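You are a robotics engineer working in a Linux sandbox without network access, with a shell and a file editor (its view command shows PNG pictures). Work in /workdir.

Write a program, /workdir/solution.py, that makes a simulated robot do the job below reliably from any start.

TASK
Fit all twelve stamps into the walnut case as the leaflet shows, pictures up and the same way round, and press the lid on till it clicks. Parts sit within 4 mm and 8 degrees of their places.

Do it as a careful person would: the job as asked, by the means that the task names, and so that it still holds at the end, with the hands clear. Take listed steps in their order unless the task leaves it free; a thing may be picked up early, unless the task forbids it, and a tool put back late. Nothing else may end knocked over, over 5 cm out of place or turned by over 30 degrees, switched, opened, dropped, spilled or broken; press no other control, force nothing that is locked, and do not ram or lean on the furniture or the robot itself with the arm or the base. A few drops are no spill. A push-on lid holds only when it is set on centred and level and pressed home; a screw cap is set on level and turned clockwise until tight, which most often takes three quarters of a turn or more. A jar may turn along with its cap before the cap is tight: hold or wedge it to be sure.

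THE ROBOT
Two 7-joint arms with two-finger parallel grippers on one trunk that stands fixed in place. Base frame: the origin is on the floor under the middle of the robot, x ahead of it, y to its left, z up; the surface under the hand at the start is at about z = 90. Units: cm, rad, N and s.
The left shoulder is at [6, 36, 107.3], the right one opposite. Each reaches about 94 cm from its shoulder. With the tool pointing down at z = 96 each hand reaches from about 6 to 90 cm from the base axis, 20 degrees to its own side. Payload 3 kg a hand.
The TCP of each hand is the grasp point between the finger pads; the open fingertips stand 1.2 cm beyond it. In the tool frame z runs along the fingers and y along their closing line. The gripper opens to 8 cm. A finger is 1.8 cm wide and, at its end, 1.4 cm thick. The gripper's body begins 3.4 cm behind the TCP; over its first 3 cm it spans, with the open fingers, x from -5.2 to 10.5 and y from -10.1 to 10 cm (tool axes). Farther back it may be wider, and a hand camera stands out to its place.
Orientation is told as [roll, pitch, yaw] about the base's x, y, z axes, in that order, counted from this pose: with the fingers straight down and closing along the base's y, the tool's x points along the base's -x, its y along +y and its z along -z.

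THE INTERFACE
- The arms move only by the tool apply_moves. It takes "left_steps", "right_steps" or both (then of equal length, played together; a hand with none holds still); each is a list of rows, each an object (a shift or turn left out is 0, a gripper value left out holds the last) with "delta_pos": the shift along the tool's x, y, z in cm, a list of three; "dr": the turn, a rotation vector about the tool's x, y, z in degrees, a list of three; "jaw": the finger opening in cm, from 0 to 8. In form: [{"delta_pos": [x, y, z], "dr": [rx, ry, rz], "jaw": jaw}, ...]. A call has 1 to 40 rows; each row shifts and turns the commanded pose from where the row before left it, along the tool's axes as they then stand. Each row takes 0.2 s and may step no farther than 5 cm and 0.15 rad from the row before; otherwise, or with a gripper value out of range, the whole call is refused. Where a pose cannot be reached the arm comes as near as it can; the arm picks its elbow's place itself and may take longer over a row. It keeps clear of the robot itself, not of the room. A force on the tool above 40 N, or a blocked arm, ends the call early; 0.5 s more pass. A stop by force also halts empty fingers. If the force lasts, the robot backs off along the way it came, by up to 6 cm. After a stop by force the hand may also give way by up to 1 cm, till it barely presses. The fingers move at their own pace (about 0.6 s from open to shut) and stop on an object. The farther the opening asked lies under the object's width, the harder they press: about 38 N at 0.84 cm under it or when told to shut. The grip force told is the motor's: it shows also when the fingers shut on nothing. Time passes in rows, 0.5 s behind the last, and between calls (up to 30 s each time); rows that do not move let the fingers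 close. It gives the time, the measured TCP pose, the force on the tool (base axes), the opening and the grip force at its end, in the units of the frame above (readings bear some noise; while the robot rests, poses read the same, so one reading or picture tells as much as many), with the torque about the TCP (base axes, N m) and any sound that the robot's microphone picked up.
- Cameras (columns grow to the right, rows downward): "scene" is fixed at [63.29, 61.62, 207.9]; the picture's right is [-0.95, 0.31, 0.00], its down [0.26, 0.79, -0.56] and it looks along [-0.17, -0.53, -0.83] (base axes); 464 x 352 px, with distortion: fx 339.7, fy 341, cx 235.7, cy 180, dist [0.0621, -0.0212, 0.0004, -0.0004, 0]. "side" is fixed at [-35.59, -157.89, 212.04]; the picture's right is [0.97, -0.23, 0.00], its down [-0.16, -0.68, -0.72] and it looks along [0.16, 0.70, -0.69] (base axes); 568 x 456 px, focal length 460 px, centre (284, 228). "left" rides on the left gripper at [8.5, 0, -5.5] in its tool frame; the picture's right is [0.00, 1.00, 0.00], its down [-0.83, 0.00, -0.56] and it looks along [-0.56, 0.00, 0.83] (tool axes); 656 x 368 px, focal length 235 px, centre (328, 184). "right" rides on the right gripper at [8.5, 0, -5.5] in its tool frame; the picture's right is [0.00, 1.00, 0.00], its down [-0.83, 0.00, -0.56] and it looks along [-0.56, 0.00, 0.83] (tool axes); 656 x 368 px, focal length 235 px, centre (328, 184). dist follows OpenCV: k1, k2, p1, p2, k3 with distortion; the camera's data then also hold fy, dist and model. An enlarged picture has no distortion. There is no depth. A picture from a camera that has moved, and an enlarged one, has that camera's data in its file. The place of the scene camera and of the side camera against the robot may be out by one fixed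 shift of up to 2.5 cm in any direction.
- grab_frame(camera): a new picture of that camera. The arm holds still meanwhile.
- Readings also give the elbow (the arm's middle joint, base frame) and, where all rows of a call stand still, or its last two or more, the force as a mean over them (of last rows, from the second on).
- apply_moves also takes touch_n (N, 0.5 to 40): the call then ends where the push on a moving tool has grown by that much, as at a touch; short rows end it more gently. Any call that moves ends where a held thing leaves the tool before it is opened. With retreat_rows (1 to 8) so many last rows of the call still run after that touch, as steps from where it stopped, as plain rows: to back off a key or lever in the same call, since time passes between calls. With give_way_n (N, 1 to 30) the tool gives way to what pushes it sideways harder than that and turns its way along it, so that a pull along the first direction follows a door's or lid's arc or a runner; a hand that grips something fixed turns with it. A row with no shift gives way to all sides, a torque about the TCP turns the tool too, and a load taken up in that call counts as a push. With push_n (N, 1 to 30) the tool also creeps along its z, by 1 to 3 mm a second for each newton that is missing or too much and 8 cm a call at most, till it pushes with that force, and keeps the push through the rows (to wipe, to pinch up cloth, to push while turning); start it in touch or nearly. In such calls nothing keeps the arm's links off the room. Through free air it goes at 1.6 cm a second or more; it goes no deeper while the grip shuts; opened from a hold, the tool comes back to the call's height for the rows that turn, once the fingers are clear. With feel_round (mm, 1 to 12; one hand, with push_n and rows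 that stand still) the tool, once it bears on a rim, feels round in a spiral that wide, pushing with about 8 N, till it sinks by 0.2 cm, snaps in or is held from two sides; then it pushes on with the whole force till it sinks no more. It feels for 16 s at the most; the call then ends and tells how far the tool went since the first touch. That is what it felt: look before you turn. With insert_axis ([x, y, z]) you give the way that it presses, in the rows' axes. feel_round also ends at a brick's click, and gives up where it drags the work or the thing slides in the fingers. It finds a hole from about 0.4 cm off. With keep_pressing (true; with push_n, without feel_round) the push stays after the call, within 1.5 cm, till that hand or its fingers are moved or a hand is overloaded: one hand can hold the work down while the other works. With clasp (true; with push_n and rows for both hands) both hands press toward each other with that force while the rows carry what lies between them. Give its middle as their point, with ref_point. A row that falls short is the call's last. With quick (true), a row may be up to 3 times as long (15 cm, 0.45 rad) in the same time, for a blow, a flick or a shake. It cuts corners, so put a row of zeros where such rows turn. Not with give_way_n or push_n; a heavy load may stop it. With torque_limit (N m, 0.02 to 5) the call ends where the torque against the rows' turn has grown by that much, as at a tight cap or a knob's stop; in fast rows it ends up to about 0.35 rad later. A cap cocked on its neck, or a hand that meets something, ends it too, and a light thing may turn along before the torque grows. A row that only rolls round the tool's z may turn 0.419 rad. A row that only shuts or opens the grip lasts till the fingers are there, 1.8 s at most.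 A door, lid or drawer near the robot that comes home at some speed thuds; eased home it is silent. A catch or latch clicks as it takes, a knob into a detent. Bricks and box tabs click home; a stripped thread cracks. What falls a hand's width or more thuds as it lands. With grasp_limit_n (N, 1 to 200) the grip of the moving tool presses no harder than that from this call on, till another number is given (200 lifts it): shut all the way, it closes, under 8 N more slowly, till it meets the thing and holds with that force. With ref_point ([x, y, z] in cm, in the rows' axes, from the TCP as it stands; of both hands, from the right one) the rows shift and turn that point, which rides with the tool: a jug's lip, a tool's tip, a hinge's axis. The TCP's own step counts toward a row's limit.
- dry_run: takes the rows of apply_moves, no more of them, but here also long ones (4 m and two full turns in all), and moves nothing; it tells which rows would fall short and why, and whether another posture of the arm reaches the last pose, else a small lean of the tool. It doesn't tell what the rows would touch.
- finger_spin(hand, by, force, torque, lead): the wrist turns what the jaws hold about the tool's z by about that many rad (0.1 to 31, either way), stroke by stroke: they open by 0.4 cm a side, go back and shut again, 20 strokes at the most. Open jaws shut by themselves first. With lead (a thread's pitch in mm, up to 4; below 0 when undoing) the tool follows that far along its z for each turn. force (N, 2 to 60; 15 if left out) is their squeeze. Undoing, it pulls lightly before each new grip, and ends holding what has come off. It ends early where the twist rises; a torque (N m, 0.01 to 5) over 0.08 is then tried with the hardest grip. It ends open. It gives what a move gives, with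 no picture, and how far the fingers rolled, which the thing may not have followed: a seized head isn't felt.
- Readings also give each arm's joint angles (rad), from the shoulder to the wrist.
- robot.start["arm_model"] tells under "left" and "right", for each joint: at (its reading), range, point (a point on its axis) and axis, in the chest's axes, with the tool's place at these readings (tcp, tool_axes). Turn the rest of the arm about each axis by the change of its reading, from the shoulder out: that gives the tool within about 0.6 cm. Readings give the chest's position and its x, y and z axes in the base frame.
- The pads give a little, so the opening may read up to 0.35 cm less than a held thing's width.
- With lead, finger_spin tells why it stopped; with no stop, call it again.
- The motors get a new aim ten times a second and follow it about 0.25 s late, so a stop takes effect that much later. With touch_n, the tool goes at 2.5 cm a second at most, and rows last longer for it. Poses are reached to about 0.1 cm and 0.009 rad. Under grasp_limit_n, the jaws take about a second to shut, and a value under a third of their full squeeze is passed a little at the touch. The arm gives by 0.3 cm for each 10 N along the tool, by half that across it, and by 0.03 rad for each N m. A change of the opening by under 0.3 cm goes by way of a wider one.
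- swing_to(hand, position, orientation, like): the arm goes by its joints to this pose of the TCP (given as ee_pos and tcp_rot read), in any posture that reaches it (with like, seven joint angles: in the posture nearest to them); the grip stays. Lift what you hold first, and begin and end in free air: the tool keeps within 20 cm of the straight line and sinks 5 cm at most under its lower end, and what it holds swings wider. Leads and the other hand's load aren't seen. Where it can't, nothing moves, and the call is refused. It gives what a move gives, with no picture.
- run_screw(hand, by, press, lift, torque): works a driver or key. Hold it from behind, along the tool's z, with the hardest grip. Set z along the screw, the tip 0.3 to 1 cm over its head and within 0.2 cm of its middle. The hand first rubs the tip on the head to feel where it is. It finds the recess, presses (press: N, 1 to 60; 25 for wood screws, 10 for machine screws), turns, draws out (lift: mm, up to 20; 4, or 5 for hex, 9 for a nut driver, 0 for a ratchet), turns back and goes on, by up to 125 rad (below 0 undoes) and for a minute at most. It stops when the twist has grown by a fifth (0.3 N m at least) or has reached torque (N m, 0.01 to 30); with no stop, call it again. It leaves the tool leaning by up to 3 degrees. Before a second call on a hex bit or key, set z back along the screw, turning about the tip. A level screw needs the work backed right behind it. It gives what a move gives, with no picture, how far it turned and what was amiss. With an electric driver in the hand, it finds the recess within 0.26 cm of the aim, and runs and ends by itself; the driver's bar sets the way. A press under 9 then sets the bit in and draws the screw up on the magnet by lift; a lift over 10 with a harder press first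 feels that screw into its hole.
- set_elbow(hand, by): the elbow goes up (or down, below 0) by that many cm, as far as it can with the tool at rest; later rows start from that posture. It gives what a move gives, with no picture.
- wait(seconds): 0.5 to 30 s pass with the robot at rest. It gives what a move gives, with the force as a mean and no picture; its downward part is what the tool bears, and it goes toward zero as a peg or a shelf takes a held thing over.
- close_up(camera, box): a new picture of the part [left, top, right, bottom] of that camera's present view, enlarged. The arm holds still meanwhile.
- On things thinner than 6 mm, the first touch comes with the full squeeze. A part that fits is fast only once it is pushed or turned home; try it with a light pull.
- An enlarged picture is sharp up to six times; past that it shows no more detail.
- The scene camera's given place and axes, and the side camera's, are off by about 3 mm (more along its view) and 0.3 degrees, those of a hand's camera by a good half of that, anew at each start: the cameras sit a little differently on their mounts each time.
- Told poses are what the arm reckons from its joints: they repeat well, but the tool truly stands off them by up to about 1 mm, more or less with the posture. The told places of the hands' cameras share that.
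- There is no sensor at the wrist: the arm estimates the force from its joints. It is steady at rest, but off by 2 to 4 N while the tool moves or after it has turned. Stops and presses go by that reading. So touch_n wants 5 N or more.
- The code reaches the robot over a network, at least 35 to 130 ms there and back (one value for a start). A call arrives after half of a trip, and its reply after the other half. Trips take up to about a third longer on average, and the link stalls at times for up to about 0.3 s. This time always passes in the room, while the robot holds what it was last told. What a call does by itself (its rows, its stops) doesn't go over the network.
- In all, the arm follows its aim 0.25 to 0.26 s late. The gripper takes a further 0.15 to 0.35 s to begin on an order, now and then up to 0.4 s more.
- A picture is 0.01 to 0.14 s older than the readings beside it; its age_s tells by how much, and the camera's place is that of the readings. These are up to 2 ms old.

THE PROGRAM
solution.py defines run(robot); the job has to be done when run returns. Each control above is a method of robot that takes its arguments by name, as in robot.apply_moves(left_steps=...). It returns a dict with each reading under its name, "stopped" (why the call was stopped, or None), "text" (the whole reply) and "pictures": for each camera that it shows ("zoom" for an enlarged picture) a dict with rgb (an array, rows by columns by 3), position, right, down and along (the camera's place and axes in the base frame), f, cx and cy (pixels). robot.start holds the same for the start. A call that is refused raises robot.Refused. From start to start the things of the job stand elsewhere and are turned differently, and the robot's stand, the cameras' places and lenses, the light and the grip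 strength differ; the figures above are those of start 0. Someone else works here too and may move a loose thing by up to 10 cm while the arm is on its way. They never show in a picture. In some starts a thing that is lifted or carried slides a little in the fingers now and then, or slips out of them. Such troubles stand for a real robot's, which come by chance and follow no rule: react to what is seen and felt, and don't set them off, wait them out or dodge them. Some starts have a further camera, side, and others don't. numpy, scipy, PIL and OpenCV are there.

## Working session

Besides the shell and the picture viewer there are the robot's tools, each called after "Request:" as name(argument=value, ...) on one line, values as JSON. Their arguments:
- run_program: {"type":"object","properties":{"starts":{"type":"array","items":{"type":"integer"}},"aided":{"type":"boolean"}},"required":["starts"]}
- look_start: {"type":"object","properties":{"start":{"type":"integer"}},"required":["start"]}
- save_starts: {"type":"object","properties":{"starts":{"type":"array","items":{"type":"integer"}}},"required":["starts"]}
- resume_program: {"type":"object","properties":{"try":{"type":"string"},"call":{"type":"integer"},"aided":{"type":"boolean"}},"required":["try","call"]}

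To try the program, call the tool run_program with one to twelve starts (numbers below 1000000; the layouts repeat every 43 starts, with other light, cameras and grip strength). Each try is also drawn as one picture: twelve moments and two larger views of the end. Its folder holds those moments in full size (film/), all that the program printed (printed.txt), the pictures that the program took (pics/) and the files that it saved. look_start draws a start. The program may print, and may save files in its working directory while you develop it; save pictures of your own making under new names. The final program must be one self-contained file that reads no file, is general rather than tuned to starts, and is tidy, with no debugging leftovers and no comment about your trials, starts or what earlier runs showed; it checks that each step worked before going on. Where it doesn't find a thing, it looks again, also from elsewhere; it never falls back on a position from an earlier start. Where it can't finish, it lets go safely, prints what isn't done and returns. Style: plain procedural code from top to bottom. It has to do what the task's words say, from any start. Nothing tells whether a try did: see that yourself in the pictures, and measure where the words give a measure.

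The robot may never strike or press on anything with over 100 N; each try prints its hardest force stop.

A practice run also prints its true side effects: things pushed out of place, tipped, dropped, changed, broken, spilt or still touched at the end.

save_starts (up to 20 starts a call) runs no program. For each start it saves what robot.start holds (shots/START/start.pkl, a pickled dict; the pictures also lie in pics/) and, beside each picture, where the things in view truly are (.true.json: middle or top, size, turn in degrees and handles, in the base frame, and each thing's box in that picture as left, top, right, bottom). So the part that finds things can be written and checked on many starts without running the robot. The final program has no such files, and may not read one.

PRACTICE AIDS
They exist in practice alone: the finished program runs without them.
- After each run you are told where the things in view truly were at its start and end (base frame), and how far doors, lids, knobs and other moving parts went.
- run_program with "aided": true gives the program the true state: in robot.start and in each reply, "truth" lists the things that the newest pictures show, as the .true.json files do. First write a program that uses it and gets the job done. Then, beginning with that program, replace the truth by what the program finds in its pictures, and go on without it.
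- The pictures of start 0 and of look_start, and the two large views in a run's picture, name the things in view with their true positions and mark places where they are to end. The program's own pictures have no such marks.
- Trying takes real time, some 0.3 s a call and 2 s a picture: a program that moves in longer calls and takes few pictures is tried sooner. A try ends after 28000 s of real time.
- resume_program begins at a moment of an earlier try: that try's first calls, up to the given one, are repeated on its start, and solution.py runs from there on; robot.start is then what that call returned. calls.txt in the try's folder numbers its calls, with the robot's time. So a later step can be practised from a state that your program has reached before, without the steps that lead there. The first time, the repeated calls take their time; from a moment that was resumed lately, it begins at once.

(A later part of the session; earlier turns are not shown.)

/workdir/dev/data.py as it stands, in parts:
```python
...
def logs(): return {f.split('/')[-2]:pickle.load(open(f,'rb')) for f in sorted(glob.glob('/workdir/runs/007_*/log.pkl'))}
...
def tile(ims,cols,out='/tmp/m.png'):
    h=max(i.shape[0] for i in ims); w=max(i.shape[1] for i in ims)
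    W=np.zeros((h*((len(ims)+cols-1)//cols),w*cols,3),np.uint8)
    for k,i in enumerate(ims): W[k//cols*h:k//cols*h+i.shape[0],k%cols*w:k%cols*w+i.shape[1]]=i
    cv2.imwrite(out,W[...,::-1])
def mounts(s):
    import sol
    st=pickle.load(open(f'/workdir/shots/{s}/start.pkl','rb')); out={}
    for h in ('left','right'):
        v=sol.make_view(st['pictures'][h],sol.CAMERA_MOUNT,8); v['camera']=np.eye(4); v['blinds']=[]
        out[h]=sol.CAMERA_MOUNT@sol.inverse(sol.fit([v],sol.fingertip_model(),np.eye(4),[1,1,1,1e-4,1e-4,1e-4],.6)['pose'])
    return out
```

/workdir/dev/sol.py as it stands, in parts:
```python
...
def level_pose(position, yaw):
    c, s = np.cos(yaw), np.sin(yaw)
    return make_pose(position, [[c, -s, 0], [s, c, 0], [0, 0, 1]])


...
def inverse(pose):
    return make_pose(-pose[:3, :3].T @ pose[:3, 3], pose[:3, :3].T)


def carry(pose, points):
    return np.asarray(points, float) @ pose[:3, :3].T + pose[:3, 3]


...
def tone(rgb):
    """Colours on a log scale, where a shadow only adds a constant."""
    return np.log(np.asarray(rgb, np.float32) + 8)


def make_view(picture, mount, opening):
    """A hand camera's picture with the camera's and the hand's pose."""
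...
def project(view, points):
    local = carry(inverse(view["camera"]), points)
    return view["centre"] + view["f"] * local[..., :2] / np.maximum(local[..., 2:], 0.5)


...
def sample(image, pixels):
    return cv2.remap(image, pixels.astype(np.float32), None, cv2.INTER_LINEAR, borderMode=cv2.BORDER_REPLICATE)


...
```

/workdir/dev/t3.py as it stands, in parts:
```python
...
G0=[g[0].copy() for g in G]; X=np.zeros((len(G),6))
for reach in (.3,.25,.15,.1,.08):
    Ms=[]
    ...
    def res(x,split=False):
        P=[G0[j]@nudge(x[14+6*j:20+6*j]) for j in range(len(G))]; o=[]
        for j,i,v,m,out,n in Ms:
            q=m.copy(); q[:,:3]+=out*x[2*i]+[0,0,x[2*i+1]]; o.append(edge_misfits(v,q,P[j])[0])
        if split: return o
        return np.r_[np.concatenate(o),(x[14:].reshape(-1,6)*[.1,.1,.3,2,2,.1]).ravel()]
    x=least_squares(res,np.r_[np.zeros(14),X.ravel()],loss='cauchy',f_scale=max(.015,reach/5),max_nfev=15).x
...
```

View /tmp/m.png

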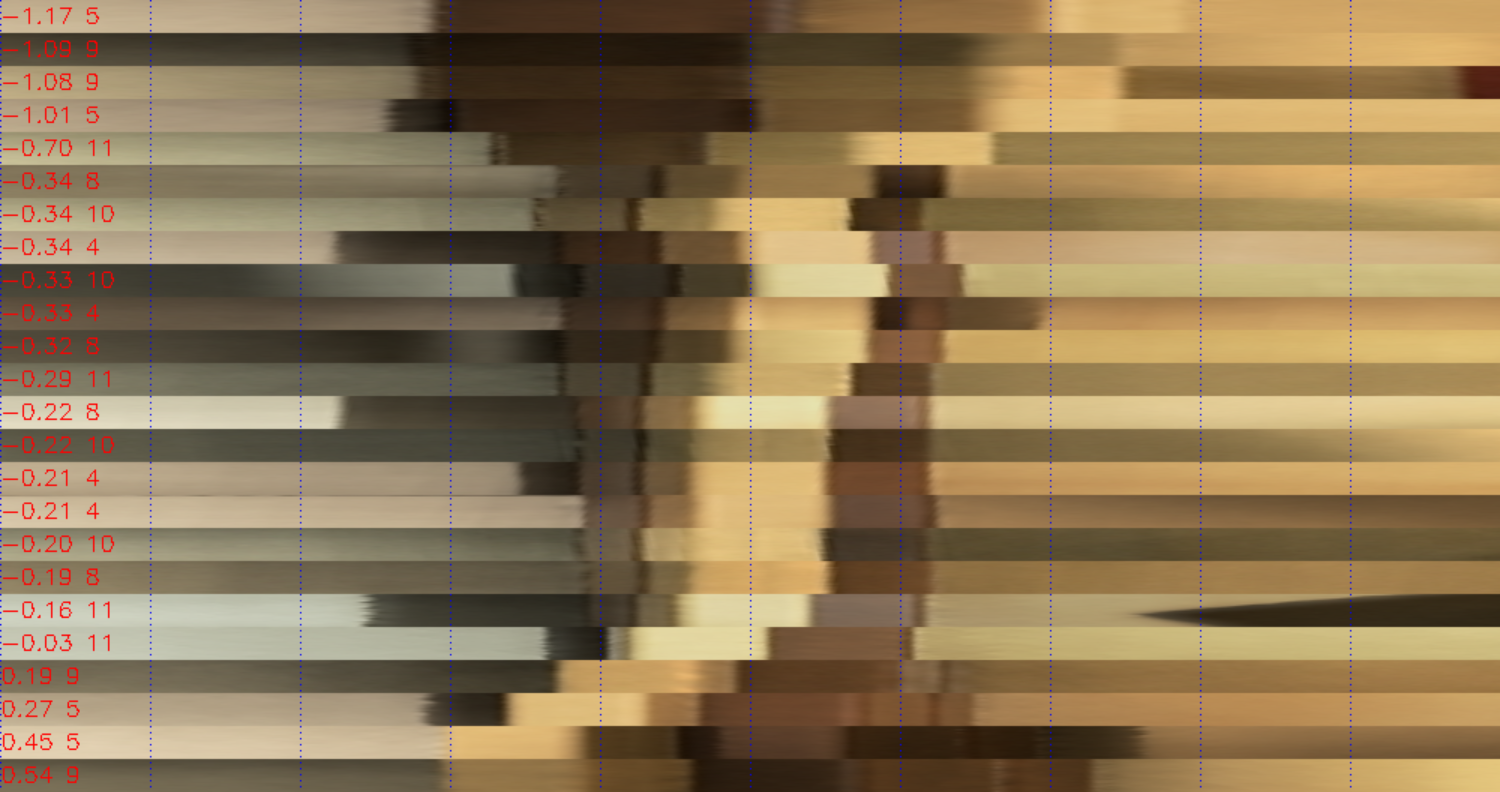

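```bash
cd /workdir/dev; sed -i "s/^RINGS=.*/RINGS=[[.04,.52,1,1,'felt','walnut'],[.05,1.33,0,1,'walnut','maple'],[.06,1.97,-1,1,'maple','felt'],[.42,1.93,1,1,'maple','walnut'],[.42,1.35,1,-1,'maple','walnut'],[.82,1.27,1,1,'walnut','counter'],[.82,0.05,1,-1,'walnut','counter']]/; s/for reach in (.3,.25,.15,.1,.08)/for reach in (.25,.12,.07)/; s/return np.r_\[np.concatenate(o),/return np.r_[np.concatenate(o),x[:14]*(30 if reach>.2 else .3),/" t3.py; OMP_NUM_THREADS=1 python3 t3.py > /tmp/t3.txt &
cat > t5.py <<'E'
from data import *
from sol import *
L=logs(); ims=[]
for k,l in L.items():
    mt=mounts(int(k[9:])); R=[];E=[]
    for e in l:
        if e[0] in('stamp case lid','stamp case lid oblique'):
            t=e[2]['stamp case lid']; p=level_pose([*t['centre'][:2],92.3],np.radians(t['yaw'])); v=make_view(e[3],mt[e[1]],8)
            P=np.stack([*np.meshgrid(np.arange(-475,476)/50,-np.arange(-325,326)/50),np.zeros((651,951))],-1)
            R.append(sample(v['rgb'],project(v,carry(p,P)))); E.append(carry(inverse(p),v['camera'][:3,3]))
    f=[(tone(r)[...,1]-tone(r)[...,2])[60:-60,60:-60].copy() for r in R]
    for a in f: a[:,330:500]=np.median(a)
    s=np.array(cv2.phaseCorrelate(f[0],f[1])[0])/50*[1,-1]; b=E[0][:2]/E[0][2]-E[1][:2]/E[1][2]
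    print(k,s,b,'dz',s@b/(b@b)); ims.append(R[0])
pickle.dump(ims,open('/tmp/lid.pkl','wb'))
tile([(ims[3]*1.2).clip(0,255).astype('u1')],1)
E
python3 t5.py; wait; cat /tmp/t3.txt
```

```text
007_start0 [-0.014  0.008] [-0.8   -0.793] dz 0.004336253766985293
007_start10 [ 0.056 -0.035] [-0.84   0.784] dz -0.056384037341930884
007_start11 [-0.388  0.187] [ 0.793 -0.78 ] dz -0.3666196128077795
007_start2 [-0.033  0.012] [-0.185  1.102] dz 0.015005918671833584
007_start24 [0.017 0.04 ] [-0.086 -1.34 ] dz -0.030219083849864242
007_start8 [-0.051 -0.078] [ 1.087 -0.164] dz -0.03497736169503772
[0.032 0.518] [1, 1, 'felt', 'walnut'] 1452 1768 [0.011 0.035 0.12 ]
[0.065 1.301] [0, 1, 'walnut', 'maple'] 1791 1799 [0.016 0.105 0.172]
[0.02  1.885] [-1, 1, 'maple', 'felt'] 360 517 [0.029 0.051 0.138]
[0.401 1.869] [1, 1, 'maple', 'walnut'] 1334 1356 [0.006 0.012 0.022]
[0.394 1.312] [1, -1, 'maple', 'walnut'] 562 562 [0.007 0.015 0.056]
[0.818 1.239] [1, 1, 'walnut', 'counter'] 1276 1430 [0.008 0.018 0.075]
[ 0.78  -0.124] [1, -1, 'walnut', 'counter'] 429 541 [0.008 0.022 0.078]
[[ 0.119  0.033  0.012 -0.097  0.023  0.442]
 [ 0.084  0.058 -0.092  0.051  0.151  0.412]
 [ 0.052  0.038  0.005 -0.062 -0.146 -0.319]
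 [-0.006  0.073  0.02   0.209 -0.079 -0.148]
 [-0.035  0.135  0.024 -0.024  0.092  0.181]
 [-0.007  0.095  0.008 -0.278 -0.019  0.222]
 [ 0.072  0.076 -0.019  0.27  -0.19  -0.311]
 [ 0.149  0.069 -0.026 -0.232  0.134 -0.26 ]
 [-0.013 -0.181  0.027 -0.006  0.106  0.047]
 [ 0.009 -0.192 -0.005  0.003 -0.092 -0.064]
 [ 0.086 -0.062 -0.044 -0.023  0.113 -0.552]
 [ 0.131 -0.063 -0.033 -0.101  0.196 -0.544]]
```

View /tmp/m.png

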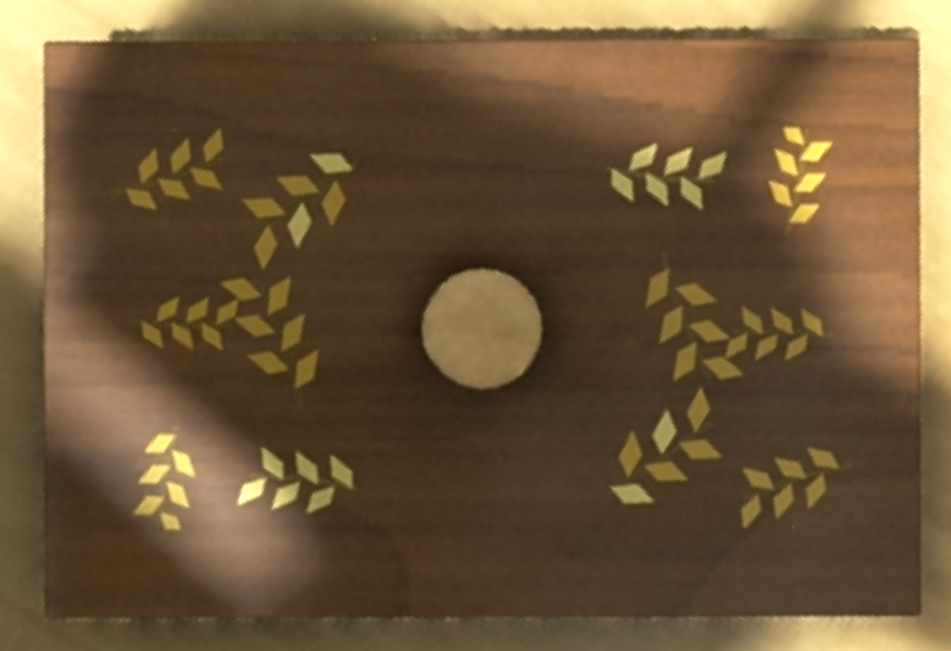

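```bash
cd /workdir; ls dev dev/src runs; cat dev/build.sh; cat dev/src/00_head.py dev/src/10_geom.py
```

```text
dev:
A.pkl
base.py
build.sh
data.py
gen.py
mont.py
prim.pkl
prim.py
sol.py
src
t1.py
t2.py
t3.py
t4.py
t5.py
tex.py
tex2.py
top.py

dev/src:
00_head.py
10_geom.py
20_models.py
30_vision.py

runs:
003_start0
003_start11
004_start11
005_start0
006_start0
007_start0
007_start10
007_start11
007_start2
007_start24
007_start8
#!/bin/bash
cd /workdir/dev; cat src/*.py > sol.py
"""Fit the twelve stamps into the walnut case as the leaflet shows, then press the lid on.

Lengths are in cm and angles in rad. A pose is a 4x4 matrix, in the base frame unless
its name says otherwise. A box is a pair of its middle's pose and its half sizes.
"""
import cv2
import numpy as np
from scipy import ndimage
from scipy.spatial.transform import Rotation

# ---------------------------------------------------------------- the stamp set

# The leaflet, in the order of its steps: each stamp's middle in the case and its cell.
# The case's x runs to the right of the pictures and its y toward their tops.
LEAFLET = {
    "house": ((-5, 3), (6, 4)), "leaf": ((5, 4), (6, 2)),
    "cat": ((6, 1), (4, 4)), "bird": ((0, 3), (4, 4)),
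    "tree": ((-7, -2), (2, 6)), "toadstool": ((3, 1), (2, 4)),
    "apple": ((6, -2), (4, 2)), "heart": ((-4, 0), (4, 2)),
    "flower": ((-4, -3), (4, 4)), "star": ((0, 0), (4, 2)),
    "cloud": ((6, -4), (4, 2)), "cup": ((1, -3), (6, 4)),
}
COLOURS = {
    "house": (110, 34, 25), "leaf": (45, 72, 33), "cat": (128, 101, 22), "bird": (34, 53, 88),
    "tree": (28, 82, 73), "toadstool": (69, 44, 22), "apple": (76, 74, 67), "heart": (141, 83, 87),
    "flower": (136, 73, 17), "star": (68, 45, 83), "cloud": (29, 28, 25), "cup": (138, 129, 109),
    "cream": (150, 141, 114), "dark": (38, 33, 26), "red": (97, 29, 20), "rose": (138, 91, 80),
    "slate": (69, 64, 53), "sky": (91, 101, 114), "amber": (133, 85, 31), "peach": (147, 112, 73),
    "sage": (91, 106, 75), "green": (52, 66, 33), "gold": (128, 104, 40), "rubber": (30, 28, 25),
    "walnut": (56, 38, 26), "maple": (126, 102, 64), "felt": (122, 114, 96), "counter": (116, 90, 52),
}
# The print on each stamp, in tenths of a mm: ellipses (x, y, rx, ry) and polygons.
# Narrow stamps repeat it once in every 2 cm, and all have a bar under it.
PRINTS = {
    "house": [("cream", [-78, 34, 78, 34, 78, -96, -78, -96]),
              ("rose", [0, 125, 104, 27, -104, 27]),
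              ("slate", [-52, -4, -13, -4, -13, -44, -52, -44]),
              ("slate", [12, -23, 52, -23, 52, -96, 12, -96])],
    "leaf": [("cream", [-13, 46, -10, 17, -34, -4, -37, 20]),
             ("cream", [75, 71, 78, 42, 54, 22, 51, 46]),
             ("cream", [-12, 5, 18, -1, 31, -27, -2, -17]),
             ("cream", [32, 17, 63, 12, 75, -13, 42, -5]),
             ("sage", [31, 58, 34, 30, 11, 9, 7, 33]),
             ("sage", [-56, -9, -26, -14, -13, -39, -46, -31])],
    "cat": [("red", [-59, 146, -17, 104, -65, 74]), ("red", [59, 146, 17, 104, 65, 74]),
            ("red", [60, -80, 105, -57, 105, -4, 127, -4, 127, -70, 70, -98]),
            ("dark", [0, -44, 71, 72]), ("dark", [0, 54, 68, 57])],
    "bird": [("sky", [-150, 61, -55, 17, -72, -35, -118, -23]),
             ("cream", [0, -11, 88, 66]), ("cream", [62, 54, 50, 50]),
             ("sky", [-16, -8, 47, 29]), ("amber", [103, 68, 149, 51, 103, 38])],
    "tree": [("cream", [0, 64, 30, 7, -30, 7]), ("cream", [0, 38, 42, -19, -42, -19]),
             ("cream", [0, 13, 53, -45, -53, -45])],
    "toadstool": [("cream", [15, -5, 20, -55, -20, -55, -15, -5]),
                  ("cream", [56, -7, -56, -7, -49, 21, -30, 43, 0, 52, 30, 43, 49, 21])],
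    "apple": [("cream", [0, -3, 45, 44]), ("green", [9, 65, 42, 65, 25, 38, 1, 36])],
    "heart": [("cream", [-16, -52, -23, -34, -50, 11, -53, 36, -39, 54, -18, 58, -1, 48,
                         7, 31, 21, 42, 46, 42, 63, 15, 48, -12, -1, -41])],
    "flower": [("cream", [-50, 66, 56, 56]), ("cream", [33, 78, 56, 56]), ("cream", [69, 3, 56, 56]),
               ("cream", [11, -54, 56, 56]), ("cream", [-64, -17, 56, 56]), ("peach", [0, 15, 31, 31])],
    "star": [("cream", [-11, 71, 15, 35, 58, 37, 32, 2, 46, -38, 5, -24, -30, -52, -27, -8,
                        -64, 17, -23, 29])],
    "cloud": [("cream", [0, 13, 36, 33]), ("cream", [-35, -3, 26, 24]),
              ("cream", [35, -3, 26, 24]), ("cream", [0, -10, 22, 21])],
    "cup": [("dark", [78, 2, 41, 39]), ("cup", [78, 2, 30, 29]),
            ("dark", [-78, 58, 78, 58, 54, -65, -54, -65]),
            ("red", [0, 60, 78, 21]), ("slate", [0, -73, 103, 16])],
}
STAMP_HEIGHT, STAMP_PLAY = 2.6, 0.08

# ---------------------------------------------------------------- the robot

COUNTER_Z = 90.0
SIDE = {"left": 1, "right": -1}
FINGERS_DOWN = np.diag([-1.0, 1.0, -1.0])
CAMERA_MOUNT = np.array([[0, -0.8277, -0.5611, 8.5], [1, 0, 0, 0], [0, -0.5611, 0.8277, -5.4], [0, 0, 0, 1]])
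# The outline of an open finger's black tip, in tenths of a mm on a plane before the hand's camera.
TIP_OUTLINE, TIP_DEPTH = [381, 266, 486, 264, 555, 389, 488, 505, 401, 501, 382, 413, 366, 394, 356, 344], 9.5


# ---------------------------------------------------------------- geometry

def make_pose(position, rotation=None):
    pose = np.eye(4)
    pose[:3, 3] = position
    if rotation is not None:
        pose[:3, :3] = rotation
    return pose


def level_pose(position, yaw):
    c, s = np.cos(yaw), np.sin(yaw)
    return make_pose(position, [[c, -s, 0], [s, c, 0], [0, 0, 1]])


def nudge(change):
    """The pose for a shift and a rotation vector, six numbers in all."""
    return make_pose(change[:3], Rotation.from_rotvec(change[3:]).as_matrix())


def shifted(pose, by):
    return make_pose(by) @ pose


def raised(pose, by):
    return shifted(pose, (0, 0, by))


def inverse(pose):
    return make_pose(-pose[:3, :3].T @ pose[:3, 3], pose[:3, :3].T)


def carry(pose, points):
    return np.asarray(points, float) @ pose[:3, :3].T + pose[:3, 3]


def yaw_of(pose):
    return np.arctan2(-pose[0, 1], pose[1, 1])


def tilt_of(pose):
    return np.arccos(np.clip(pose[2, 2], -1, 1))


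def wrap(angle, period=2 * np.pi):
    return (angle + period / 2) % period - period / 2


def unit(vectors):
    return vectors / (np.linalg.norm(vectors, axis=-1, keepdims=True) + 1e-12)


def grid(*axes):
    """All combinations of the axes' values, one to a row."""
    return np.stack(np.meshgrid(*axes, indexing="ij"), -1).reshape(-1, len(axes)).astype(float)


def make_box(pose, low, high):
    low, high = np.array(low, float), np.array(high, float)
    return pose @ make_pose((low + high) / 2), abs(high - low) / 2


def hidden(eye, points, boxes):
    """Which points have a box between them and the eye."""
    blocked = np.zeros(len(points), bool)
    for pose, half in boxes:
        start = carry(inverse(pose), eye)
        way = (points - eye) @ pose[:3, :3] + 1e-9
        a, b = (-half - start) / way, (half - start) / way
        enter, leave = np.minimum(a, b).max(1), np.maximum(a, b).min(1)
        blocked |= (enter < leave) & (enter < 0.995) & (leave > 0)
    return blocked
```

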